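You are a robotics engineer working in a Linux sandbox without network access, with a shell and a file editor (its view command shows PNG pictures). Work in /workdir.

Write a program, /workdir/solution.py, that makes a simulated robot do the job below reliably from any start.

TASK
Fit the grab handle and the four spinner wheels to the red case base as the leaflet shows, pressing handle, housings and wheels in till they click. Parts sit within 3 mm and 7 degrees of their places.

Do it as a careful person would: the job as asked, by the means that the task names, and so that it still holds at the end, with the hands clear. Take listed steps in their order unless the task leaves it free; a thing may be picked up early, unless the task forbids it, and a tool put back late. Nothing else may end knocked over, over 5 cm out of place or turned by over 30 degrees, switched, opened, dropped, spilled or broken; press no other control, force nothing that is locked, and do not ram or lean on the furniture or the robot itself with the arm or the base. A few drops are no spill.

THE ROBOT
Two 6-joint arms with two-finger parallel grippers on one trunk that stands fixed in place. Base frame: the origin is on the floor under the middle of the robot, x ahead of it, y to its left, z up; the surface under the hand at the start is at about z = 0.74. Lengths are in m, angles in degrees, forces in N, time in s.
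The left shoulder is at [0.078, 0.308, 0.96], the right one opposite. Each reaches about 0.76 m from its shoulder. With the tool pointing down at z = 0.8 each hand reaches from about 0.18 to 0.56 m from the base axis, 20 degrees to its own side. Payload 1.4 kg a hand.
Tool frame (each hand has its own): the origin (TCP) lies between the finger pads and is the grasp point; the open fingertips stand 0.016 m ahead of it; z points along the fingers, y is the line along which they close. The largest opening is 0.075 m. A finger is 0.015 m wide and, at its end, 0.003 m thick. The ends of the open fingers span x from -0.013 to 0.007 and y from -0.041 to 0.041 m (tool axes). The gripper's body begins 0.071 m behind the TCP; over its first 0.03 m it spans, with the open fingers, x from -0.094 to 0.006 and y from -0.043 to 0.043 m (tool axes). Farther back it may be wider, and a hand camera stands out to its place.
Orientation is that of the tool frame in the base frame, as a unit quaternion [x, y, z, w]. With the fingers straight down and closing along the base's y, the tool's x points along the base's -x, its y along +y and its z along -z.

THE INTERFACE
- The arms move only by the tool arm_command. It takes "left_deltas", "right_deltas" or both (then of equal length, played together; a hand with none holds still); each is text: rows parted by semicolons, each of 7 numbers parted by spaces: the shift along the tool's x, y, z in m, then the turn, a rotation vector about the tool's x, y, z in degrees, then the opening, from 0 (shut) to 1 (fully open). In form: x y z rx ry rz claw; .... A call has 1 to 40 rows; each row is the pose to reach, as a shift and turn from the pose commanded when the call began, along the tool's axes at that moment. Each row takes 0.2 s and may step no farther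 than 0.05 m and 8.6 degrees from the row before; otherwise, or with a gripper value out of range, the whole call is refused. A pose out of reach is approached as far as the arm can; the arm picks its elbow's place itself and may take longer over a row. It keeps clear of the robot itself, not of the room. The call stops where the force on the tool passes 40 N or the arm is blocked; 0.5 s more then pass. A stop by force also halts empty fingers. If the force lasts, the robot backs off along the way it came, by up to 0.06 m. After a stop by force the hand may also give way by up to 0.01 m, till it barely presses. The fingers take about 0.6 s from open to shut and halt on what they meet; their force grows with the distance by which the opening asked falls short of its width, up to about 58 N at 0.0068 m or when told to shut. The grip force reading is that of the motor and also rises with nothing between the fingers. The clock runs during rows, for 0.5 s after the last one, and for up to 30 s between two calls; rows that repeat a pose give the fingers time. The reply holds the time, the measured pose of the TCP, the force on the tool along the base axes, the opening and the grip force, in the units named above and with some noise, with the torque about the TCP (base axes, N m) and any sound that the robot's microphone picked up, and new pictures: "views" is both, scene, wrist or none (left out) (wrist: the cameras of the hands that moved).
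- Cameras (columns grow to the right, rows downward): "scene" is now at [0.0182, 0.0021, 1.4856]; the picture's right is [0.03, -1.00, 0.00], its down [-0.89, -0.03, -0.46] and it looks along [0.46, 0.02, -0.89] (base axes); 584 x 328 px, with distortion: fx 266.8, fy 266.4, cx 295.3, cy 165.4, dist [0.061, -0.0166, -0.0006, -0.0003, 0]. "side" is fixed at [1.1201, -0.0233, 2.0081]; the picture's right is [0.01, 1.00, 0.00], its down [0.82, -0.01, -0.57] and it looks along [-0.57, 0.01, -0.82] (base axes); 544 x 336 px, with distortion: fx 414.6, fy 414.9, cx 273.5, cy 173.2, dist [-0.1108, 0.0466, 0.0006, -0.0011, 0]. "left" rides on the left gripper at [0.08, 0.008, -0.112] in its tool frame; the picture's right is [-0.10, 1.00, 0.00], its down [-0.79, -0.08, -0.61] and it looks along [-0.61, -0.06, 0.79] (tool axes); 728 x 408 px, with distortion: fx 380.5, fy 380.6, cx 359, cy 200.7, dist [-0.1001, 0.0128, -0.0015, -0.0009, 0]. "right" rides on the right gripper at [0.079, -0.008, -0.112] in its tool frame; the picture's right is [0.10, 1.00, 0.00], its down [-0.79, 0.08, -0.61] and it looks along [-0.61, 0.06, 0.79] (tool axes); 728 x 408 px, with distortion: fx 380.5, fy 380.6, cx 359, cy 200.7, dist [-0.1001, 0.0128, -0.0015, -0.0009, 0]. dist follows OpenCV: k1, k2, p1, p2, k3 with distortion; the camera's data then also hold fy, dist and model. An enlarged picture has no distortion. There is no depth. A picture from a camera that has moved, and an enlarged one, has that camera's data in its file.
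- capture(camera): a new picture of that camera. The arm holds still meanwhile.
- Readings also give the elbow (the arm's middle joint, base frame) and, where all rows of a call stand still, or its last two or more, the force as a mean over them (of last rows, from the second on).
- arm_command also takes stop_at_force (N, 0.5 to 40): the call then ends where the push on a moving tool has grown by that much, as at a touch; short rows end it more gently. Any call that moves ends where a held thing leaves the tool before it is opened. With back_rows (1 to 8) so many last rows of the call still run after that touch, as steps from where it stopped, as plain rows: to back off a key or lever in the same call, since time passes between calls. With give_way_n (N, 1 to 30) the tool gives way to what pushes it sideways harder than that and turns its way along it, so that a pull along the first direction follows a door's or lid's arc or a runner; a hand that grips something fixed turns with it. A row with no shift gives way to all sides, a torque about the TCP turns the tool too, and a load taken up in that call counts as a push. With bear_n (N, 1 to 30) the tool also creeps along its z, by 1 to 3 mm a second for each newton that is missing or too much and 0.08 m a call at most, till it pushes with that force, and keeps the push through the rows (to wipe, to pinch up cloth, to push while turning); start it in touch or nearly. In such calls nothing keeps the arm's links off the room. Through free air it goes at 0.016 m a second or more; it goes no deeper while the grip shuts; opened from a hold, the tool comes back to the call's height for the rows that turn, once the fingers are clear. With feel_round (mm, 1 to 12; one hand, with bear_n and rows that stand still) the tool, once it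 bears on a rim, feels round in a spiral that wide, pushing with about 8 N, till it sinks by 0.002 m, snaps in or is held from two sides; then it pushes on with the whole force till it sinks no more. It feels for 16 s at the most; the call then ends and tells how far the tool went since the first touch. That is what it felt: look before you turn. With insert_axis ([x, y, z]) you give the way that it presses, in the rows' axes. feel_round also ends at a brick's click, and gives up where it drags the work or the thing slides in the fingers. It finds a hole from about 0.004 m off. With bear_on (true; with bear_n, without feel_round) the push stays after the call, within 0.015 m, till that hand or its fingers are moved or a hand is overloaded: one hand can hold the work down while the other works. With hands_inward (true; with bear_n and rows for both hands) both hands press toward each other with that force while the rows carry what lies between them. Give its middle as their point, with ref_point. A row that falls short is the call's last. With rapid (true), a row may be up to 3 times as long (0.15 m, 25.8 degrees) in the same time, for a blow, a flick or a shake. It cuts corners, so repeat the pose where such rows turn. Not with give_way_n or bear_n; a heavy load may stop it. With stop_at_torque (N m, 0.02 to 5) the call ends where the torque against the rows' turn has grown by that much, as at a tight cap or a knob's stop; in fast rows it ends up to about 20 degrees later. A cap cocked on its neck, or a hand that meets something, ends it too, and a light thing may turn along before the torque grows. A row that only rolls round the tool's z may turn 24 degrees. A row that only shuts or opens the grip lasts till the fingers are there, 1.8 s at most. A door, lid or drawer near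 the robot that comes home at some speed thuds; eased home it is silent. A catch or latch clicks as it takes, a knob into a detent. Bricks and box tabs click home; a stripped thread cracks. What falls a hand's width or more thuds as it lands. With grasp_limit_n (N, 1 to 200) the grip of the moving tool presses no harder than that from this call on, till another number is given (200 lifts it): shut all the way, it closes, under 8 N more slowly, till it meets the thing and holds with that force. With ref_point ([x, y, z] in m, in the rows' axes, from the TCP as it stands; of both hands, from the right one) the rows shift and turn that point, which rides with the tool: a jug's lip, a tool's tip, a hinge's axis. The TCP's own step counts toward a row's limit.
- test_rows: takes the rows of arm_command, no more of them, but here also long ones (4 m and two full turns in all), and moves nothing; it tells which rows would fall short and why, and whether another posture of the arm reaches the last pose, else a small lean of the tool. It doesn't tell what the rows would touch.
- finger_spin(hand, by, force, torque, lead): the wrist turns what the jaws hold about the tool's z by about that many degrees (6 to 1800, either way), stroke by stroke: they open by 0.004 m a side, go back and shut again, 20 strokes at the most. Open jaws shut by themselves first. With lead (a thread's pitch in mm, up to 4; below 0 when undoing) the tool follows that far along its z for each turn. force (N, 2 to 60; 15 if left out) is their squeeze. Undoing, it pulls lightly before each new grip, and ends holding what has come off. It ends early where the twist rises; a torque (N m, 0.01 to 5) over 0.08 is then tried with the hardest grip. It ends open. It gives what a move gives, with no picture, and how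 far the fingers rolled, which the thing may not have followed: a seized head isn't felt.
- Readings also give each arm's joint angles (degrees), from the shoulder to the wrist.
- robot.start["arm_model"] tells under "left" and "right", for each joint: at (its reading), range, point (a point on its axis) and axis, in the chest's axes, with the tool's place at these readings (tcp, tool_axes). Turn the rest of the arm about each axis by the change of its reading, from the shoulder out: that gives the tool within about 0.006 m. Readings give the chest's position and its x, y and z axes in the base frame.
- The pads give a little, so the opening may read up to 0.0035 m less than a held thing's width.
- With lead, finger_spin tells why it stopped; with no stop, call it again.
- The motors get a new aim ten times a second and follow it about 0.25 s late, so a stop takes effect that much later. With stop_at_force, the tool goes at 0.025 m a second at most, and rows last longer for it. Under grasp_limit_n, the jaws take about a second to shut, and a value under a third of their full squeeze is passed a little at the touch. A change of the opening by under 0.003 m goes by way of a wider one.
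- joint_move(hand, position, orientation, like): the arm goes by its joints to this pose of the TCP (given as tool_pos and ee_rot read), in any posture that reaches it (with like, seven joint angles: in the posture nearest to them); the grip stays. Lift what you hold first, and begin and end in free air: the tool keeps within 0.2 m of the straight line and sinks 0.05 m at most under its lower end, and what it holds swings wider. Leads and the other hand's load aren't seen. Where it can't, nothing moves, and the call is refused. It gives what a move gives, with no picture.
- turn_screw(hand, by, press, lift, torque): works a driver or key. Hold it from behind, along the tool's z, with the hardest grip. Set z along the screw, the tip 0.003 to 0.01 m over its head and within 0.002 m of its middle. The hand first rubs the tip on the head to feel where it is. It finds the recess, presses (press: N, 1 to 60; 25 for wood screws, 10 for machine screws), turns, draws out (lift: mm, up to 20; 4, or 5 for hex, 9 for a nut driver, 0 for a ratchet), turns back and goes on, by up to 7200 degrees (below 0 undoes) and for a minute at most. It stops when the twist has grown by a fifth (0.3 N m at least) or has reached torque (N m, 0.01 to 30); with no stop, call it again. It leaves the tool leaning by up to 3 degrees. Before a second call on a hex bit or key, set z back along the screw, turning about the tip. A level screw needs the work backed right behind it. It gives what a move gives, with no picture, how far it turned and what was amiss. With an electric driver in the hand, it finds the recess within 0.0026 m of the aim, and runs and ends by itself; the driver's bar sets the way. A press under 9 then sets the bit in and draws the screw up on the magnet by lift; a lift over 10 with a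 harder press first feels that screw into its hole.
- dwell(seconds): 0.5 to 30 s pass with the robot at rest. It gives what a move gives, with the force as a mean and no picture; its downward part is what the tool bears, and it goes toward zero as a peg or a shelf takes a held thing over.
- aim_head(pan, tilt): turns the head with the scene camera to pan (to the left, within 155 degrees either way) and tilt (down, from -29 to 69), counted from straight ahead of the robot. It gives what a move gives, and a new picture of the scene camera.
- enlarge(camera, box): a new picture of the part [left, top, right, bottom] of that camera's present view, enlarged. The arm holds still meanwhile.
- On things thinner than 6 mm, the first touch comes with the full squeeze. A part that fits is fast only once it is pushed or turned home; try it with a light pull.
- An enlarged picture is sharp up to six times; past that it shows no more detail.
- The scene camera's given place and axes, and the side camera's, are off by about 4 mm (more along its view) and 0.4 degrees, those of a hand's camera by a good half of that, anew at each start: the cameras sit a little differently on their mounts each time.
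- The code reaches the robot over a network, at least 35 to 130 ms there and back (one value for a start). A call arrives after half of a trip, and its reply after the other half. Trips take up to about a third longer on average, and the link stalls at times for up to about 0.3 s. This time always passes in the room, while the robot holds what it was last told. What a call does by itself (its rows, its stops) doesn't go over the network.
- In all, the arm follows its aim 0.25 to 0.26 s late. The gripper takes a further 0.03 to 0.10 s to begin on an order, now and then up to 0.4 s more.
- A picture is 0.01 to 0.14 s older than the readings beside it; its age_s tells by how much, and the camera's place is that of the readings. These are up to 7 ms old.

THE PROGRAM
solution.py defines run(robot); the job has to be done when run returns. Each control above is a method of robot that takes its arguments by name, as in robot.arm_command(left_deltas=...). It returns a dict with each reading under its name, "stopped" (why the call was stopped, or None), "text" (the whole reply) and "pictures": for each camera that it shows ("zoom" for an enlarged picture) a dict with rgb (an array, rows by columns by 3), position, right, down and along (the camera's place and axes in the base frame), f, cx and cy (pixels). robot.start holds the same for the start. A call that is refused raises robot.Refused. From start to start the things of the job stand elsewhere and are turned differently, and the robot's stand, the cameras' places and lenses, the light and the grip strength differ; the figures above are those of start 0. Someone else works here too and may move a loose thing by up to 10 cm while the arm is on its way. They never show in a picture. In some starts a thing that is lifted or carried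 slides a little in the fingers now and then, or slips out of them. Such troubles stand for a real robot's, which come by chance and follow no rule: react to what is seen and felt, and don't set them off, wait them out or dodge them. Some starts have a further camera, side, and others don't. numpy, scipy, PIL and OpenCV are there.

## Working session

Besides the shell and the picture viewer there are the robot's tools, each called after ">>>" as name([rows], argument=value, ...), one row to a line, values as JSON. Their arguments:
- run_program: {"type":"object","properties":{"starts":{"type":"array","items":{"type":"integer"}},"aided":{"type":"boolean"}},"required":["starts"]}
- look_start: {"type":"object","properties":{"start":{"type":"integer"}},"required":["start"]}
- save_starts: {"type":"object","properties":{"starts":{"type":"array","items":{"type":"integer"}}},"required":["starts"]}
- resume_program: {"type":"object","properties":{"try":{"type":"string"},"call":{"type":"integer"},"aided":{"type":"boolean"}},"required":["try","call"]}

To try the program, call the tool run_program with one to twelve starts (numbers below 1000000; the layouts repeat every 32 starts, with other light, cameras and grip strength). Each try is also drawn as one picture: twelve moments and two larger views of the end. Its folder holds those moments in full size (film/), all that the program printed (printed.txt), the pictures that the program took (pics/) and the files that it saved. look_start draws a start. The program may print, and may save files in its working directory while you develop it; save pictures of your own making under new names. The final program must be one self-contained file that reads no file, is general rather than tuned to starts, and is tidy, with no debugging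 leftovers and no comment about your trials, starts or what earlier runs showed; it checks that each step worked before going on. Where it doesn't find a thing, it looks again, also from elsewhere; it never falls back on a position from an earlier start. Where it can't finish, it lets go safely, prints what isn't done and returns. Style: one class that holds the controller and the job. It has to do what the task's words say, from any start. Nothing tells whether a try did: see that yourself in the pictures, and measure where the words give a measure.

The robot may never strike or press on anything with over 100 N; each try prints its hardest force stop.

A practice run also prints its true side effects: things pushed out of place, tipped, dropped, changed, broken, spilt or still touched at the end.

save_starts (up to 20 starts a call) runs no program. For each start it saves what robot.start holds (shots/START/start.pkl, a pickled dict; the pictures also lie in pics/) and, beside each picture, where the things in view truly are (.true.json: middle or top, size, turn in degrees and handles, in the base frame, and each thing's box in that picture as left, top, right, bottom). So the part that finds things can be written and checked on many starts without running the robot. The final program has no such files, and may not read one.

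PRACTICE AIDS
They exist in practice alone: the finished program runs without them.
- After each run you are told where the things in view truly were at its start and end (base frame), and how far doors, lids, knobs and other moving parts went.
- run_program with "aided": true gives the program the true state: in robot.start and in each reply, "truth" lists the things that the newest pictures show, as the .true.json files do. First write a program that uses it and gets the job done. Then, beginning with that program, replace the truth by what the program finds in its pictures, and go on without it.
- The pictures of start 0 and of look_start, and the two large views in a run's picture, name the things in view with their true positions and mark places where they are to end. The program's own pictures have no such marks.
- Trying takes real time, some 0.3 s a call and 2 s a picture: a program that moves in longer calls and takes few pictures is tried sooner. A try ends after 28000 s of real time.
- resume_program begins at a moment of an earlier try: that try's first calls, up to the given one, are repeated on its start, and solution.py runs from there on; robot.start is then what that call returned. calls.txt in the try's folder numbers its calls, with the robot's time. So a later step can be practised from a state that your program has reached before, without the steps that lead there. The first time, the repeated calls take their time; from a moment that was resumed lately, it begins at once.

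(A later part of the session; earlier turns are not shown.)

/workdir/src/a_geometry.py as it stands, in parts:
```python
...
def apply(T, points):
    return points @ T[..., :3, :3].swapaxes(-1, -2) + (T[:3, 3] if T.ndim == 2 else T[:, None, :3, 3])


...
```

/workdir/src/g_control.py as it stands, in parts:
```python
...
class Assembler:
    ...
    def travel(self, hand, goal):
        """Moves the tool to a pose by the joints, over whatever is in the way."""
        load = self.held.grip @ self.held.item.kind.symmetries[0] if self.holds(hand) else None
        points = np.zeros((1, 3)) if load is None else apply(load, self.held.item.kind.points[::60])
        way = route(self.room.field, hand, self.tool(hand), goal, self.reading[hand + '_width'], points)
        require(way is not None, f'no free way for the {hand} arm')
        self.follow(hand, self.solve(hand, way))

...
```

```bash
    def see_base(self, view, leaving=None):
        """Learns from the base and the parts on it, except one."""
        parts = [moved(item.kind.shape, item.seat) for item in self.things if item.seat is not None and item is not leaving]
        return self.learn(view, solid(BASE.shape, *parts), lambda state: inv(self.camera(view.hand, state)) @ self.base(state), 0.42)

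    def see_held(self, view):
        """Measures how the held part sits in the fingers, which it may have slid in."""
        shape, mount = self.held.item.kind.shape, self.mount(view.hand)
        guess = inv(mount) @ self.held.grip
        found = fit_shape(view, shape, guess, spread(1.2 * MM, 1.5 * DEG), view.screens, passes=4)
        if found.support < 0.88 * self.held.support:
            wide = fit_shape(view, shape, guess, spread(4 * MM, 10 * DEG), view.screens, passes=5)
            found = wide if wide.support > 1.1 * found.support else found
        require(found.support > 0.25, f'can\'t see the {self.held.item.kind.name} in the hand')
        self.held.grip, self.held.support = mount @ found.pose, found.support
        view.screens = [*view.screens, apply(found.pose, shape.faces)]

    def see_work(self, hand):
        """One look at the held part and the base together."""
        view = self.wrist_view(hand)
        self.see_held(view)
        self.loosen_base(0.2 * MM)
        if not self.see_base(view):
            self.loosen_base(5 * MM)
            require(self.see_base(view), 'the base isn\'t where it was')

    def see_part(self, view, item, T, cover):
        """The pose of a part that should be near T."""
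        view.pose = self.camera(view.hand)
        others = [apply(inv(view.pose) @ self.place(other), other.kind.shape.faces) for other in self.things
                  if other is not item and other.kind is not LEAFLET and near(self.place(other), other.kind, T)]
        found = fit_shape(view, item.kind.shape, inv(view.pose) @ T, cover, [*view.screens, *others], passes=4)
        found.pose = view.pose @ found.pose
        return found

    def search_view(self, view):
        """Readies a wrist view for a search."""
        prepare_search(view, silhouette(view, view.fingers, self.tool(view.hand)))
        return view

    # ------------------------------------------------------------ surveying the table

    def place(self, item):
        return item.pose if item.seat is None else self.base() @ item.seat

    def holds(self, hand):
        return self.held is not None and self.held.hand == hand

    def park(self, hand):
        if self.room.field is None:
            self.follow(hand, joint_line(hand, self.joints(hand), PARKED[hand], 0.04))
        elif self.holds(hand):
            self.travel(hand, self.held.retreat)
        elif norm(self.joints(hand) - PARKED[hand]) > 12 * DEG:
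            self.travel(hand, tool_pose(hand, PARKED[hand]))
            self.fix_aim(hand)

    def head_view(self):
        if not self.tiles:
            self.tiles = tiles_of(self.call('aim_head', pan=0, tilt=56)['pictures']['scene'], HEAD_FIELD)
        view = make_view(joined([self.call('enlarge', camera='scene', box=box)['pictures']['zoom'] for box in self.tiles], HEAD_FIELD))
        prepare_search(view, np.any([arm_mask(view, hand, self.joints(hand)) for hand in SIDE], axis=0))
        return view

    def level_at(self, view, pixel):
        """The height of what a part that shows at a pixel rests on."""
        for item in self.things:
            if item.kind.top and covers(item, ground(view, pixel, TABLE_Z + item.kind.top + 12 * MM)):
                return TABLE_Z + item.kind.top
        return TABLE_Z

    def track(self, view, kinds):
        """Checks that the loose things of some kinds are still in their places, and looks for those that aren't."""
        for item in [item for item in self.things if item.kind in kinds and item.seat is None]:
            fit = examine(view, item.kind, item.pose)
            if fit.quality > max(0.25, 0.7 * item.quality) and fit.in_sight > 0.5:
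                level = self.level_at(view, pixels_of(view, apply(fit.pose, item.kind.middle))) if item.kind in PARTS else TABLE_Z
                item.pose, item.quality = set_down(view, item.kind, fit.pose, level), fit.quality
            elif fit.in_sight > 0.5:
                self.things.remove(item)
                continue
            account_for(view, item.kind, item.pose)
        self.find(view, kinds)

    def find(self, view, kinds):
        wanted = [kind for kind in kinds for _ in range(self.missing(kind))]
        for fit in search(view, wanted, self.level_at if kinds[0] in PARTS else lambda *_: TABLE_Z):
            self.things.append(Record(kind=fit.kind, pose=fit.pose, quality=fit.quality, seat=None, done=False, id=object()))

    def missing(self, kind):
        items = self.things + ([self.held.item] if self.held else [])
        return kind.count - sum(item.kind is kind for item in items)

    def note_base(self):
        """Takes the base's place from the survey, keeping its front and what the filter has learnt."""
        require(not self.missing(BASE), 'can\'t find the base')
        T = next(item.pose for item in self.things if item.kind is BASE)
        T = pose(rz(np.arctan2(T[1, 0], T[0, 0])), (*T[:2, 3], TABLE_Z))
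        if self.base_origin is None:
            self.base_origin = T
        T = T @ pose(rz(np.pi * (T[:3, 0] @ self.base_origin[:3, 0] < 0)))
        moved_by = norm(twist_to(self.base_origin, T) * (1, 1, 1, 0.2, 0.2, 0.2))
        if moved_by > 2 * MM:
            self.base_origin = T
            self.loosen_base(min(moved_by, 3 * MM))

    def survey(self):
        for hand in SIDE:
            self.park(hand)
        view = self.head_view()
        self.track(view, [BASE])
        self.note_base()
        for item in self.things:
            if item.seat is not None:
                account_for(view, item.kind, self.base_origin @ item.seat)
        for kinds in ([LEAFLET], STANDS, [HANDLE, HOUSING, WHEEL], [FORK]):
            self.track(view, kinds)
        self.room.table, self.room.clutter = table_map(view)
        self.map_room()
        return view

    def map_room(self, leaving=None):
        """Works out the clearances anew, as if one thing weren't there."""
        things = [(item.kind, self.place(item)) for item in self.things if item is not leaving]
        self.room.field = distance_field(relief(self.room.clutter, things))
        return self.room.field

    def look_from(self, hand, target, outlooks):
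        """Takes a wrist view of a target from the first outlook (yaw, tilt, distance) with room for the hand."""
        poses = np.array([looking_at(hand, target, yaw * SIDE[hand], tilt, distance) for yaw, tilt, distance in outlooks])
        free = np.flatnonzero(stance_risks(self.room, hand, poses, np.full(len(poses), FULL_OPENING)) < 3)
        if len(free):
            self.travel(hand, poses[free[0]])
            return self.wrist_view(hand)

    def calibrate(self, hand):
        """Looks at the base from several sides, to learn the arm's errors and which side the label is on."""
        seen = 0
        for yaw, tilt, distance in ((-40, 0, 0.36), (0, 20, 0.3), (-75, 10, 0.3), (-20, 5, 0.3), (-55, 20, 0.33), (10, 0, 0.33)):
            outlooks = [(yaw, tilt + more, distance * share) for more in (0, 10, 20) for share in (1, 0.9)]
            view = self.look_from(hand, self.base()[:3, 3] + (0, 0.05 * SIDE[hand], 0.05), outlooks)
            if view and not seen:
                self.see_fingers(view)
            if view and self.see_base(view):
                self.label += label_vote(view, self.base())
                seen += 1
            if seen == 3:
                return self.park(hand)
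        require(seen > 1, f'the {hand} hand\'s camera can\'t make out the base')

    def face_label(self):
        """Turns the base's axes so that its label faces -y."""
        require(abs(self.label) > 0.1, 'can\'t tell which side of the base has the label')
        if self.label < 0:
            signs = np.r_[-1, -1, 1, -1, -1, 1, np.ones(self.state.size - 6)]
            self.base_origin = self.base_origin @ pose(rz(np.pi))
            self.state, self.cover = self.state * signs.reshape(-1, 6), self.cover * np.outer(signs, signs)
            self.label = -self.label

    def look_around(self, kind):
        """Searches with the hands' cameras where the head's can't see."""
        for hand, x, y in product(SIDE, (0.25, 0.45, 0.65), (0.05, 0.28, 0.5)):
            outlooks = product((0, -40, 40), (-15, 0, 15), (0.33,))
            view = self.look_from(hand, np.array([x, y * SIDE[hand], TABLE_Z]), outlooks)
            if view:
                self.search_view(view)
                for item in self.things:
                    account_for(view, item.kind, self.place(item))
                self.find(view, [kind])
            if not self.missing(kind):
                break
            if (x, y) == (0.65, 0.5):
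                self.park(hand)

    # ------------------------------------------------------------ planning a move

    def stations(self, item, relay):
        """Where a part can go: free seats, the far ones first; if need be, places to take a new grip at."""
        kind, base = item.kind, self.base()
        taken = [other.seat[:3, 3] for other in self.things if other.kind is kind and other.seat is not None and other is not item]
        seats = [seat for seat in kind.seats if all(norm(seat[:3, 3] - place) > 0.03 for place in taken)]
        far = max((base @ seat)[0, 3] for seat in seats)
        stations = [Record(pose=base @ seat @ pose(rz(yaw)), seat=seat @ pose(rz(yaw)), final=yaw == 0,
                           toll=20 * (far - (base @ seat)[0, 3]) + RELAY_RISK * (yaw != 0))
                    for seat in seats for yaw in ([0] if kind.clicks else AROUND)]
        return stations + (table_stations(kind, free_spots(self.room.field, self.room.table)) if relay else [])

    def plan_for(self, item, relay):
        self.map_room(leaving=item)
        grips, stations = item.kind.grips, self.stations(item, relay)
        ahead = grips.risks + plan_ahead(self.room, grips, stations)
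        risks = ahead + weigh(self.room, SIDE, self.place(item)[None], grips)[0]
        hand, grip = np.unravel_index(risks.argmin(), risks.shape)
        return Record(item=item, hand=list(SIDE)[hand], grip=grips.poses[grip], risk=risks.min(), ahead=ahead[hand], stations=stations)

    def plan(self, kind):
        """The least risky way to take up a part of a kind that isn't fitted yet, or None."""
        items, plans = [item for item in self.things if item.kind is kind and not item.done], []
        for relay, item in product((False, True), items):
            if not relay or min(plan.risk for plan in plans) > 10:
                plans.append(self.plan_for(item, relay))
        best = min(plans, key=lambda plan: plan.risk, default=None)
        return best if best and np.isfinite(best.risk) else None

    def choose_station(self, stations):
        """The best station for the part as it sits in the hand, with the symmetry that it goes there in."""
        kind, hand = self.held.item.kind, self.held.hand
        grips = Record(poses=kind.symmetries @ inv(self.held.grip), widths=np.full(len(kind.symmetries), self.held.width))
        risks = weigh(self.room, [hand], np.array([station.pose for station in stations]), grips)[:, 0]
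        risks += np.array([[min(station.onward, 100)] for station in stations])
        station, symmetry = np.unravel_index(risks.argmin(), risks.shape)
        return (stations[station], kind.symmetries[symmetry]) if np.isfinite(risks.min()) else None

    # ------------------------------------------------------------ taking a part up

    def inspect(self, hand, item):
        """Looks at a part from above, and gives its pose. It must lie much as it was thought to."""
        view, T = self.wrist_view(hand), self.place(item)
        if item.seat is not None:
            require(self.see_base(view, leaving=item), 'the base isn\'t where it was')
            T = self.place(item)
        found = self.see_part(view, item, T, level_spread(T, 5 * MM, 4 * MM, 5 * DEG, 6 * DEG))
        if found.support < 0.42:
            self.things.remove(item)
            require(False, f'the {item.kind.name} isn\'t where it was')
        return found.pose

    def choose_grip(self, plan, T):
        """The best grip close to the planned one, now that the part has been seen from near, and the opening for it."""
        grips, known = plan.item.kind.grips, self.place(plan.item)
        middle = plan.item.kind.middle
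        T = shifted(T, (*(apply(known, middle) - apply(T, middle))[:2], 0))
        turned = norm(twist_to(known @ plan.grip, T @ grips.poses)[:, 3:], axis=1)
        risks = weigh(self.room, [plan.hand], T[None], grips)[0, 0] + plan.ahead + (turned / (20 * DEG)) ** 2
        best = np.where(turned < 50 * DEG, risks, np.inf).argmin()
        require(np.isfinite(risks[best]) and turned[best] < 50 * DEG, f'no room to grip the {plan.item.kind.name}')
        more = np.array([8, 4, 0]) * MM
        tight = stance_risks(self.room, plan.hand, np.tile(T @ grips.poses[best], (3, 1, 1)), grips.widths[best] + more)
        return grips.poses[best], grips.widths[best], grips.widths[best] + 2 * LEAST_PLAY + more[(tight + (0, 0.7, 2)).argmin()]

    def pick(self, plan):
        hand, item = plan.hand, plan.item
        self.stance = self.place(item) @ plan.grip
        self.opening[hand] = FULL_OPENING
        self.map_room()
        self.travel(hand, raised(backed(self.stance, BACK_OFF), HOVER))
        self.map_room(leaving=item)
        T = self.inspect(hand, item)
        grip, width, self.opening[hand] = self.choose_grip(plan, T)
        self.opening[hand] = min(self.opening[hand], FULL_OPENING)
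        self.glide(hand, raised(backed(T @ grip, BACK_OFF), 0.02), backed(T @ grip, BACK_OFF))
        found = self.see_part(self.wrist_view(hand), item, T, spread(2 * MM, 2 * DEG))
        require(found.support > 0.35, f'the {item.kind.name} isn\'t where it was')
        T = found.pose
        self.glide(hand, backed(T @ grip, 0.018), T @ grip, pace=0.007)
        require(self.trim(hand, T @ grip, np.zeros(3), spread(1.2 * MM, 1.5 * DEG), 3) < 4, f'can\'t get at the {item.kind.name}')
        tool = self.tool(hand)
        self.set_opening(hand, 0)
        require(-5 * MM < self.reading[hand + '_width'] - width < 2.5 * MM, f'missed the {item.kind.name}')
        self.things.remove(item)
        self.held = Record(item=item, hand=hand, grip=inv(tool) @ T, width=width, support=1.0, retreat=raised(tool, 0.07),
                           origin=Record(pose=T, seat=item.seat, final=False, onward=np.inf))
        self.glide(hand, raised(tool, 0.025), pace=0.008)
        self.glide(hand, raised(tool, HOVER))
        self.see_held(self.wrist_view(hand))

    # ------------------------------------------------------------ setting it down and fitting it

    def let_go(self, **whereabouts):
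        hand, item = self.held.hand, self.held.item
        self.ease(hand)
        vars(item).update(pose=self.tool(hand) @ self.held.grip, quality=0.0, **whereabouts)
        self.things.append(item)
        width, self.held = self.held.width, None
        self.set_opening(hand, width + 2 * LEAST_PLAY + 3 * MM)
        self.withdraw(hand)

    def withdraw(self, hand):
        back = backed(self.tool(hand), BACK_OFF)
        self.glide(hand, back, raised(back, HOVER / 2), pace=0.01)

    def put_down(self, T):
        hand = self.held.hand
        self.travel(hand, raised(T, 0.04) @ inv(self.held.grip))
        self.see_held(self.wrist_view(hand))
        goal = T @ inv(self.held.grip)
        self.glide(hand, raised(goal, 0.01), pace=0.01)
        self.glide(hand, raised(goal, -3 * MM), pace=0.003)
        self.let_go(seat=None)

    def off_seat(self, seat):
        """The held part's twist from a seat, in the base's axes."""
        T = inv(self.base()) @ self.tool(self.held.hand) @ self.held.grip
        return np.r_[T[:3, 3] - seat[:3, 3], rotvec(T[:3, :3] @ seat[:3, :3].T)]

    def enter(self, seat, mouth):
        """Lines the held part up over a mouth and dips it in by the shoulder alone, which keeps the other joints from slipping."""
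        hand, tip = self.held.hand, self.held.item.kind.tip
        for attempt in range(4):
            point, goal = apply(self.held.grip, tip), self.base() @ raised(seat, mouth) @ inv(self.held.grip)
            arc = jacobian(hand, self.joints(hand), point)[:, 1]
            dip = np.eye(6)[1] / -arc[2]
            q = joints_for(hand, goal)
            start = tool_pose(hand, q - 4 * MM * dip)
            slack = spread((0.5 * MM, 0.5 * MM, 0.7 * MM), 0.8 * DEG) + np.outer(arc, arc) * (2 * MM / arc[2]) ** 2
            if attempt == 0:
                self.glide(hand, start, pace=0.008)
            elif self.trim(hand, start, point, slack, 0) < 2:
                break
            self.trim(hand, start, point, slack)
            self.see_work(hand)
        self.follow(hand, (self.links(hand) + (self.off_seat(seat)[2] - mouth + 3 * MM) * dip)[None])

    def push_home(self, seat):
        hand, kind = self.held.hand, self.held.item.kind
        self.glide(hand, self.base() @ raised(seat, -1 * MM) @ inv(self.held.grip), pace=0.003)
        for force in (5, 10, 16, 23) if kind.clicks else (3, 6, 10):
            depth = -self.off_seat(seat)[2]
            if self.clicked or depth > (4 * MM if kind.clicks else -0.7 * MM):
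                break
            self.press(hand, apply(self.held.grip, kind.tip), force)

    def insert(self, seat, final):
        hand, item = self.held.hand, self.held.item
        mouth = item.kind.mouths[0]
        self.clicked = False
        self.travel(hand, self.base() @ raised(seat, mouth + 0.045) @ inv(self.held.grip))
        self.see_work(hand)
        self.glide(hand, self.base() @ raised(seat, mouth + 0.015) @ inv(self.held.grip), pace=0.01)
        self.see_work(hand)
        for mouth in item.kind.mouths:
            self.enter(seat, mouth)
        self.push_home(seat)
        if not self.clicked:
            require(not item.kind.clicks, f'the {item.kind.name} didn\'t click')
            self.see_work(hand)
            require(self.off_seat(seat)[2] < 5 * MM, f'the {item.kind.name} didn\'t go in')
        self.let_go(seat=seat, done=self.clicked)
        self.check(hand, item, final)

    def check(self, hand, item, final):
        """Measures how a part that was let go sits on the base."""
        view = self.wrist_view(hand)
        self.loosen_base(1 * MM)
        require(self.see_base(view, leaving=item), 'the base isn\'t where it was')
        T = self.place(item)
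        found = self.see_part(view, item, T, level_spread(T, 1 * MM, 2 * MM, 1.5 * DEG, 5 * DEG))
        if not item.kind.clicks:
            if found.support < 0.35:
                self.things.remove(item)
                require(False, f'the {item.kind.name} isn\'t in its place')
            off = twist_to(T, found.pose)
            item.seat = item.seat @ pose(rz(off[5]))
            item.done = final and abs(off[5]) < 4 * DEG and norm(off[:3]) < 2.5 * MM

    def deliver(self, stations):
        self.map_room()
        choice = self.choose_station([*stations, self.held.origin])
        if choice is None:
            return self.put_down(self.held.origin.pose)
        station, symmetry = choice
        self.stance = station.pose @ symmetry @ inv(self.held.grip)
        if station.seat is None:
            self.put_down(station.pose @ symmetry)
        else:
            self.insert(station.seat @ symmetry, station.final)

    # ------------------------------------------------------------ the job

    def recover(self):
        """Gets the hands clear after a setback."""
        if self.held and self.reading[self.held.hand + '_width'] < self.held.width / 2:
            self.held = None
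        for hand in SIDE:
            if norm(self.joints(hand) - PARKED[hand]) > 12 * DEG:
                self.ease(hand)
                if self.holds(hand):
                    self.glide(hand, raised(self.tool(hand), 0.04), pace=0.008)
                else:
                    self.set_opening(hand, max(self.opening[hand], self.reading[hand + '_width'] + 8 * MM))
                    self.withdraw(hand)
                self.fix_aim(hand)

    def left_to_fit(self, kind):
        return kind.count - sum(item.kind is kind and item.done for item in self.things)

    def move_one(self, kind):
        """Takes one part a step nearer to its seat."""
        self.survey()
        if self.held:
            stations = self.stations(self.held.item, True)
            plan_ahead(self.room, kind.grips, stations)
            return self.deliver(stations)
        plan = self.plan(kind)
        if plan is None and self.missing(kind):
            self.look_around(kind)
            plan = self.plan(kind)
        require(plan, f'no {kind.name} is in sight and within reach')
        self.pick(plan)
        self.deliver(plan.stations)

    def prepare(self):
        for hand in SIDE:
            self.fix_aim(hand)
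        self.survey()
        for hand in SIDE:
            self.calibrate(hand)
        self.face_label()

    def run(self):
        setbacks, ready = 0, False
        for _ in range(MOST_MOVES):
            kind = next((kind for kind in PARTS if self.left_to_fit(kind)), None)
            if kind is None or setbacks == MOST_SETBACKS:
                break
            try:
                self.stance = None
                self.move_one(kind) if ready else self.prepare()
                ready = True
            except (RuntimeError, self.robot.Refused) as trouble:
                print('Setback:', trouble)
                setbacks += 1
                if self.stance is not None:
                    self.room.mishaps.append(self.stance)
                with suppress(RuntimeError, self.robot.Refused):
                    self.recover()
        self.finish()

    def finish(self):
        with suppress(RuntimeError, self.robot.Refused):
            if self.held:
                self.put_down(self.held.origin.pose)
        for hand in SIDE:
            with suppress(RuntimeError, self.robot.Refused):
                self.park(hand)
        undone = [f'{self.left_to_fit(kind)} x {kind.name}' for kind in PARTS if self.left_to_fit(kind)]
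        print('Not fitted: ' + ', '.join(undone) if undone else 'All parts are fitted.')


def run(robot):
    Assembler(robot).run()
E
python3 - <<'E'
import re
def sub(f,a,b,n=1):
    s=open(f).read(); assert a in s,(f,a); open(f,'w').write(s.replace(a,b) if n==0 else s.replace(a,b,n))
sub('/workdir/src/a_geometry.py','from functools import partial','from contextlib import suppress\nfrom functools import partial')
sub('/workdir/src/c_things.py','yaws=AROUND, count=1):\n    """downs are the ways in which it can rest, the likeliest first; its rest poses are centred over the origin."""',
 'yaws=AROUND, top=0):\n    """downs are the ways in which it can rest, the likeliest first; top is the height at which parts can lie on it.\n\n    Its rest poses are centred over the origin.\n    """')
sub('/workdir/src/c_things.py','count=count, middle=middle, rests=np.array(rests),\n                  points=surface(shape), size','count=1, middle=middle, rests=np.array(rests), top=top * MM,\n                  points=surface(shape), extent=np.ptp(corners, axis=0), size')
sub('/workdir/src/c_things.py','yaws=AROUND / 2)\nLEAF','yaws=AROUND / 2, top=44)\nLEAF')
sub('/workdir/src/c_things.py','yaws=AROUND[::2] / 4)','yaws=AROUND[::2] / 4, top=6)')
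sub('/workdir/src/c_things.py','[CREAM], yaws=AROUND / 2)]','[CREAM], yaws=AROUND / 2, top=6)]')
open('/workdir/src/c_things.py','a').write('''

def covers(item, point, margin=0.0):
    """Whether a point lies over a thing that stands upright."""
    return np.all(np.abs(apply(inv(item.pose), point) - item.kind.middle)[:2] < item.kind.extent[:2] / 2 + margin)


def near(T, kind, other):
    return norm(apply(T, kind.middle) - other[:3, 3]) < kind.size / 2 + 0.07
''')
sub('/workdir/src/e_finding.py','def joined(tiles, field, f=850.0):\n    """One picture of a field of view (left, top, right, bottom, over the focal length) from pictures of its parts."""\n    centre',
'''def tiles_of(picture, field):
    """Boxes to enlarge that cover a field of view (left, top, right, bottom, over the focal length)."""
    size, centre = np.array(np.shape(picture['rgb'])[1::-1]), np.array([picture['cx'], picture['cy']])
    span = size * picture['f'] / SURVEY_FOCUS
    low, high = np.maximum(centre + picture['f'] * field[:2], 0), np.minimum(centre + picture['f'] * field[2:], size) - span
    return [np.rint([u, v, u + span[0], v + span[1]]).astype(int).tolist()
            for u, v in product(np.linspace(low[0], high[0], 3), (low[1], high[1]))]


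def joined(tiles, field):
    """One picture of a field of view from pictures of its parts."""
    f = SURVEY_FOCUS
    centre''')
sub('/workdir/src/e_finding.py','MOUNTING_PLATE = loft(','SURVEY_FOCUS = 850.0\nMOUNTING_PLATE = loft(')
open('/workdir/src/e_finding.py','a').write('''

def label_vote(view, base):
    """Above 0 where a view shows the label on the base's -y wall or none on its +y wall; below 0 for the reverse."""
    vote = 0.0
    for side in (1, -1):
        spots = apply(base, np.array([(x, -95 * side, z) for x in range(-45, 46, 3) for z in (17, 20.5, 24)]) * MM)
        facing = unit(view.pose[:3, 3] - spots.mean(axis=0)) @ base[:3, 1] * -side
        pixels = np.rint(pixels_of(view, spots)).astype(int)
        open_to_view = np.all((pixels >= 0) & (pixels < view.size), axis=1)
        open_to_view &= ~hidden(apply(inv(view.pose), spots), np.vstack(view.screens))
        r, g, _ = np.float32(view.rgb[pixels[open_to_view, 1], pixels[open_to_view, 0]]).T
        pale, red = (g > 0.7 * r) & (g > 0.5 * np.median(view.rgb[..., 1])), g < 0.55 * r
        vote += side * (facing > 0.15) * facing * (pale.sum() - red.sum()) / len(spots)
    return vote
''')
f='/workdir/src/f_planning.py'
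sub(f,'''    for item in things:
        points = apply(item.pose, item.kind.points)''','''    for kind, T in things:
        points = apply(T, kind.points)''')
sub(f,'def relief(heights, things):\n    """A map of heights over the table with these things added."""','''def arm_mask(view, hand, q):
    """The pixels of a view that an arm may cover."""
    fingers, spheres, radii = hand_spheres(hand, q[None], np.array([FULL_OPENING]))
    places = arm_chain(hand, q)[1]
    cube = 0.05 * np.array(list(product((-1, 1), repeat=3)))
    limbs = [np.vstack([a + cube, b + cube]) for a, b in zip(places[1:], places[2:])]
    return widened(filled([pixels_of(view, points) for points in (fingers[0], spheres[0, radii < 0.04], *limbs)], view.size), 41)


def table_map(view):
    """Which cells are table, and heights that are safe to assume for what a survey hasn't accounted for."""
    pixels = np.rint(pixels_of(view, MAP_PLACES)).astype(int)
    column, row = np.moveaxis(np.clip(pixels, 0, view.size - 1), -1, 0)
    table = view.table[row, column] & (pixels[..., 0] == column) & (pixels[..., 1] == row)
    strange = opened(~view.shown & ~view.veiled & ~widened(~view.table, 25), 11)
    before_table = np.maximum.accumulate(table[::-1], axis=0)[::-1]
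    heights = np.where(before_table, 0.1 * (table & strange[row, column]), 0.39)
    heights[(MAP_PLACES[..., 0] < 0.155) & (np.abs(MAP_PLACES[..., 1]) < 0.425)] = 0.14
    return table, np.float32(heights)


def relief(heights, things):
    """A map of heights over the table with things (kind and pose) added."""''')
sub(f,'def stance_risks(field, hand, poses, widths):','def stance_risks(room, hand, poses, widths):')
s=open(f).read()
a=s.index("        q = joints_for(hand, np.array([poses[use], back, raised(back, HOVER)]))"); b=s.index("def free_spots")
s=s[:a]+'''        q = joints_for(hand, np.array([poses[use], back, raised(back, HOVER), raised(poses[use], 0.075)]))
        slack = np.minimum(joint_room(q), 85 * DEG - np.abs(np.nan_to_num(q[..., 4]))).min(axis=0)
        keep = slack > 7 * DEG
        use, slack, q = use[keep], slack[keep], q[:, keep]
        fingers, height, body = hand_room(room.field, hand, q[0], widths[use])
        fingers_back, _, body_back = hand_room(room.field, hand, q[1], widths[use])
        fingers, body = np.minimum(fingers, fingers_back), np.minimum(body, body_back)
        touching = np.sum(fingers == 0, axis=1)
        risk = (5 * ramp(fingers.min(axis=1), 8 * MM, 0) ** 2 + 1.5 * touching + 3 * ramp(height, 4 * MM, 0) ** 2
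                + 8 * ramp(body, 16 * MM, 0) ** 2 + 3 * ramp(slack, 20 * DEG, 4 * DEG) ** 2 + (tilt[use] / (45 * DEG)) ** 2)
        for mishap in room.mishaps:
            risk += 3 * np.exp(-np.sum(((poses[use] - mishap)[:, :3] / (0.6, 0.6, 0.6, 0.03)) ** 2, axis=(1, 2)))
        risks[use] = np.where((touching < 9) & (height > -0.5 * MM) & (body > 2 * MM), risk, np.inf)
    return risks


def route(field, hand, start, goal, width, load):
    """Tool poses from start to goal: the shortest way by the joints that keeps hand and load (points) well clear."""
    best, least = None, np.inf
    for first, last, detour in product((0, 0.04, 0.09, 0.16), (0, 0.04, 0.09, 0.16), (False, True)):
        stops = joints_for(hand, np.array([start, raised(start, first), raised(goal, last), goal]))
        stops = np.insert(stops, 2, PARKED[hand], axis=0) if detour else stops
        if np.any(joint_room(stops[1:]) < 2 * DEG):
            continue
        stops = stops[np.r_[True, norm(np.diff(stops, axis=0), axis=1) > 1e-6]]
        q = paced(hand, stops[0], stops[1:], 0.04) if len(stops) > 1 else stops
        fine = paced(hand, stops[0], q, 0.015)
        fingers, height, body = hand_room(field, hand, fine, np.full(len(fine), width))
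        carried = apply(tool_pose(hand, fine), load)
        gaps = np.min([fingers.min(axis=1), height, body, clearance(field, carried).min(axis=1), carried[..., 2].min(axis=1) - TABLE_Z], axis=0)
        cost = len(q) + 20 * np.sum(ramp(gaps, 0.035, 0) ** 3)
        if cost < least and gaps.min() >= min(4 * MM, gaps[0], gaps[-1]):
            best, least = tool_pose(hand, q), cost
    return best


'''+s[b:]
s=s.replace('def weigh(field, hands','def weigh(room, hands').replace('stance_risks(field, hand, poses, widths).reshape','stance_risks(room, hand, poses, widths).reshape').replace('def plan_ahead(field,','def plan_ahead(room,').replace('by_sort(weigh(field,','by_sort(weigh(room,')
s=s.replace('BACK_OFF, HOVER = 0.025, 0.05\n','BACK_OFF, HOVER = 0.025, 0.05\nPARKED = {hand: np.radians([45 * side, -35, 135, 40, 0, 0]) for hand, side in SIDE.items()}\n')
open(f,'w').write(s)
sub('/workdir/src/g_control.py','PARKED = {hand: np.radians([45 * side, -35, 135, 40, 0, 0]) for hand, side in SIDE.items()}\n','')
E
cat > dev/build.py <<'E'
"""dev: build.py final -> solution.py is the real program; build.py debug [module] -> solution.py is a frozen copy plus the logging subclass"""
import glob,sys
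code='\n\n'.join(open(f).read().rstrip('\n')+'\n' for f in sorted(glob.glob('/workdir/src/[a-z]_*.py')))
if sys.argv[1]=='debug': code+='\n\n'+''.join(open('/workdir/dev/%s.py'%m).read() for m in ['log']+sys.argv[2:])
open('/workdir/solution.py','w').write(code); compile(code,'solution.py','exec'); print(len(code.split('\n')),'lines')
E
cat > dev/log.py <<'E'
import time, pickle, traceback
np.set_printoptions(precision=1, suppress=True, linewidth=200)
K6=np.r_[[1000]*3,[57.3]*3]
LOG=open('log.txt','a',buffering=1)
def say(*a): print(*a,file=LOG)
FITS=[]
_fit=fit_shape
def fit_shape(view,shape,guess,cover,screens=(),passes=3):
    f=_fit(view,shape,guess,cover,screens,passes)
    if passes>3: view.__dict__.setdefault('fits',[]).append((shape,f,screens)); FITS.append((f,guess))
    return f
def overlay(view,items):
    im=(255*(cv2.cvtColor(view.rgb,cv2.COLOR_RGB2BGR)/255.)**.7).astype(np.uint8)
    for k,(shape,T,sc) in enumerate(items):
        s=edge_samples(view,shape,T,sc,spacing=4.0,most=3000)
        if len(s.edge):
            p=np.rint(edge_lines(view,shape,T,s)[0]).astype(int); im[p[:,1],p[:,0]]=[(0,255,255),(255,255,0),(255,0,255)][k%3]
    return im
def short(T): return '(%.3f %.3f %.3f)'%tuple(T[:3,3])
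def tilt_of(T): return np.arccos(np.clip(-T[2,2],-1,1))/DEG
class Logged(Assembler):
    n=0; view=None; calls=0; t0=time.time()
    def call(s,control,**k):
        s.calls+=1; r=super().call(control,**k)
        if r.get('heard'): say('   HEARD',r['heard'],'call',s.calls)
        if r.get('stopped'): say('   STOPPED',r['stopped'],'call',s.calls)
        if 'truth' in r: s.truth=r['truth']
        return r
    def flush(s):
        v=s.view; s.view=None
        if v is not None:
            cv2.imwrite('w%03d.jpg'%v.n,overlay(v,[(a,f.pose,c) for a,f,c in getattr(v,'fits',[])]),[1,85])
    def wrist_view(s,h):
        s.flush(); v=super().wrist_view(h); s.n+=1; v.n=s.n; v.call=s.calls; s.view=v
        say(' look w%03d call %d'%(s.n,s.calls)); return v
    def report(s,tag):
        say('   %s'%tag,' | '.join('%.2f n%d %s'%(f.support,f.count,twist_to(g,f.pose)*K6) for f,g in FITS)); FITS.clear()
    def see_base(s,v,leaving=None):
        t0=inv(s.base())@s.tool(v.hand); r=super().see_base(v,leaving); say('   base %.2f n%d tool corr'%(FITS[-1][0].support,FITS[-1][0].count),twist_to(t0,inv(s.base())@s.tool(v.hand))*K6); FITS.clear(); return r
    def see_fingers(s,v): r=super().see_fingers(v); s.report('fingers'); return r
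    def see_held(s,v):
        try: return super().see_held(v)
        finally: s.report('held')
    def see_part(s,*a): r=super().see_part(*a); s.report('part'); return r
    def trim(s,h,T,p,slack,tries=4):
        c=s.calls; e=super().trim(h,T,p,slack,tries); say('   trim %.1f in %d'%(e,s.calls-c)); return e
    def press(s,h,p,F): say('   press',F); return super().press(h,p,F)
    def off_seat(s,seat): o=super().off_seat(seat); say('   off',o*K6); return o
    def set_opening(s,h,o): super().set_opening(h,o); say('   opening %.1f -> %.1f call %d'%(o*1e3,s.reading[h+'_width']*1e3,s.calls))
    def survey(s):
        s.flush(); t=time.process_time(); v=super().survey(); s.n+=1
        say('SURVEY s%03d call %d clock %.0f real %.0f cpu %.0f (+%.1f)'%(s.n,s.calls,s.reading['clock'],time.time()-s.t0,time.process_time(),time.process_time()-t),'missing',[k.name for k in PARTS+STANDS+[LEAFLET] for _ in range(s.missing(k))],
            ' '.join('%s%.2f'%(i.kind.name.split()[-1][:2],i.quality) for i in s.things if i.seat is None))
        cv2.imwrite('s%03d.jpg'%s.n,overlay(v,[(i.kind.shape,inv(v.pose)@s.place(i),()) for i in s.things]),[1,85])
        s.dump(); return v
    def dump(s):
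        d=dict(vars(s)); [d.pop(k,0) for k in ('robot','view','reading')]
        pack=lambda i: {**vars(i),'kind':i.kind.name,'id':0}
        d['things']=[pack(i) for i in s.things]; d['room']={**vars(s.room),'field':None,'clutter':np.uint8(s.room.clutter*100+.5)}
        d['held']=s.held and {**vars(s.held),'item':pack(s.held.item),'origin':vars(s.held.origin)}; d.pop('truth',0)
        import gzip; pickle.dump(d,gzip.open('state%04d.pk'%s.calls,'wb',1))
    def plan(s,kind):
        t=time.process_time(); p=super().plan(kind)
        if p: say('PLAN %s %s %s up %.0f risk %.1f tilt %.0f cpu %.1f'%(kind.name,p.hand,short(s.place(p.item)),np.arccos(np.clip(s.place(p.item)[2,2],-1,1))/DEG,p.risk,tilt_of(s.place(p.item)@p.grip),time.process_time()-t))
        return p
    def choose_grip(s,plan,T):
        g,w,o=super().choose_grip(plan,T); say('   grip w%.1f open %.1f tilt %.0f'%(w*1e3,o*1e3,tilt_of(T@g)),g[:3,3]*1e3); return g,w,o
    def choose_station(s,st):
        c=super().choose_station(st)
        if c: say('STATION',short(c[0].pose),'table' if c[0].seat is None else 'seat','final' if c[0].final else 'relay','onward %.1f tilt %.0f call %d'%(c[0].onward,tilt_of(c[0].pose@c[1]@inv(s.held.grip)),s.calls))
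        return c
    def check(s,h,item,final): super().check(h,item,final); say('CHECKED',item.kind.name,'done' if item.done else 'not done')
    def face_label(s): say('LABEL %.2f'%s.label,'yaw %.0f'%(np.arctan2(s.base()[1,0],s.base()[0,0])/DEG)); super().face_label()
    def recover(s):
        say('SETBACK call',s.calls,traceback.format_exc().strip().split('\n')[-1]); s.flush(); super().recover()
    def finish(s): super().finish(); s.flush(); say('END clock %.0f real %.0f cpu %.0f'%(s.reading['clock'],time.time()-s.t0,time.process_time()))
def run(robot): Logged(robot).run()
E
python3 dev/build.py debug; python3 -c "
import os; os.chdir('/tmp'); exec(open('/workdir/solution.py').read())"; python3 -m pyflakes solution.py 2>&1 | head
```

```text
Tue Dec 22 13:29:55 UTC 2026
1686 lines
python3.13: No module named pyflakes
```

```bash
cd /workdir; cat > dev/ed.py <<'E'
"""dev: sub(letter, old, new) edits a source piece"""
import glob
def path(c): return glob.glob('/workdir/src/%s_*.py'%c)[0] if len(c)==1 else c
def sub(c,a,b,n=1):
    f=path(c); s=open(f).read(); assert a in s,(f,a); assert n==0 or s.count(a)==1,(f,a,s.count(a)); open(f,'w').write(s.replace(a,b))
def between(c,a,b,new):
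    f=path(c); s=open(f).read(); i=s.index(a); j=s.index(b,i+1) if b else len(s); open(f,'w').write(s[:i]+new+s[j:])
E
PYTHONPATH=dev python3 - <<'E'
from ed import *
sub('g','self.things.remove(item)','self.forget(item)',0)
sub('g',', id=object()','')
sub('g','    def holds(self, hand):','''    def forget(self, item):
        self.things = [other for other in self.things if other is not item]

    def holds(self, hand):''')
sub('g','        self.held = None\n        self.room','        self.held = None\n        self.stance = None\n        self.room')
sub('g','load = self.held.grip @ self.held.item.kind.symmetries[0] if self.holds(hand) else None\n        points = np.zeros((1, 3)) if load is None else apply(load, self.held.item.kind.points[::60])',
 'load = apply(self.held.grip, self.held.item.kind.points[::60]) if self.holds(hand) else np.zeros((1, 3))')
sub('g',"self.reading[hand + '_width'], points)","self.reading[hand + '_width'], load)")
E
sed -i "s/,'id':0//" dev/log.py; python3 dev/build.py debug
```

```text
1689 lines
```

>>> run_program(starts=[0])

```text
start 0: the program ran to its end; ended at 982 s after 808 calls; force stops 0; side effects: none; picture: runs/011_start0/film.png
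truly, at the start (base frame, m): red case base middle [0.413, -0.001, 0.767], turned -90.0 degrees; wheel fork middle [0.38, 0.225, 0.754], turned -165.0 degrees; wheel fork middle [0.471, 0.289, 0.76], turned -106.0 degrees; wheel fork middle [0.588, 0.02, 0.753], turned 26.0 degrees; wheel fork middle [0.55, 0.096, 0.754], turned 37.0 degrees; swivel housing middle [0.516, 0.408, 0.754], turned 0.0 degrees; twin wheel middle [0.243, -0.069, 0.765], turned -99.0 degrees; swivel housing middle [0.265, 0.329, 0.754], turned -168.0 degrees; twin wheel middle [0.327, -0.32, 0.765], turned 123.0 degrees; swivel housing middle [0.261, 0.003, 0.754], turned -72.0 degrees; twin wheel middle [0.462, -0.424, 0.765], turned -108.0 degrees; swivel housing middle [0.267, 0.177, 0.754], turned -164.0 degrees; twin wheel middle [0.597, -0.403, 0.765], turned -158.0 degrees; grab handle middle [0.286, -0.278, 0.758], turned 88.0 degrees; wheel stand middle [0.473, -0.277, 0.745], turned -84.0 degrees; fork stand middle [0.498, 0.272, 0.752], turned -107.0 degrees
truly, at the end (base frame, m): red case base middle [0.412, -0.001, 0.767], turned -90.0 degrees; wheel fork middle [0.36, 0.111, 0.823], turned -90.0 degrees; wheel fork middle [0.473, -0.114, 0.823], turned -91.0 degrees; wheel fork middle [0.588, 0.02, 0.753], turned 26.0 degrees; wheel fork middle [0.474, 0.111, 0.823], turned -90.0 degrees; swivel housing middle [0.356, 0.111, 0.798], turned 180.0 degrees; twin wheel middle [0.243, -0.069, 0.765], turned -99.0 degrees; swivel housing middle [0.355, -0.113, 0.798], turned 0.0 degrees; twin wheel middle [0.327, -0.32, 0.765], turned 123.0 degrees; swivel housing middle [0.47, 0.111, 0.798], turned -90.0 degrees; twin wheel middle [0.462, -0.424, 0.765], turned -108.0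 degrees; swivel housing middle [0.469, -0.113, 0.798], turned 90.0 degrees; twin wheel middle [0.597, -0.403, 0.765], turned -158.0 degrees; grab handle middle [0.412, -0.001, 0.803], turned 90.0 degrees; wheel stand middle [0.473, -0.277, 0.745], turned -84.0 degrees; fork stand middle [0.498, 0.272, 0.752], turned -107.0 degrees
Setback: the base isn't where it was
Setback: can't see the wheel fork in the hand
Setback: can't see the wheel fork in the hand
Setback: can't see the wheel fork in the hand
Setback: can't see the wheel fork in the hand
Setback: can't see the wheel fork in the hand
Setback: can't see the wheel fork in the hand
Setback: can't see the wheel fork in the hand
Setback: can't see the wheel fork in the hand
Setback: can't see the wheel fork in the hand
Setback: can't see the wheel fork in the hand
Setback: can't see the wheel fork in the hand
Setback: can't see the wheel fork in the hand
Setback: can't see the wheel fork in the hand
Setback: can't see the wheel fork in the hand
Setback: can't see the wheel fork in the hand
Setback: can't see the wheel fork in the hand
Setback: can't see the wheel fork in the hand
Setback: can't see the wheel fork in the hand
Setback: can't see the wheel fork in the hand
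Setback: can't see the wheel fork in the hand
Setback: can't see the wheel fork in the hand
Setback: can't see the wheel fork in the hand
Setback: out of the left arm's reach
Setback: can't see the wheel fork in the hand
Setback: can't see the wheel fork in the hand
Setback: the base isn't where it was
Setback: no wheel fork is in sight and within reach
Setback: no wheel fork is in sight and within reach
Setback: no wheel fork is in sight and within reach
Not fitted: 1 x wheel fork, 4 x twin wheel
```

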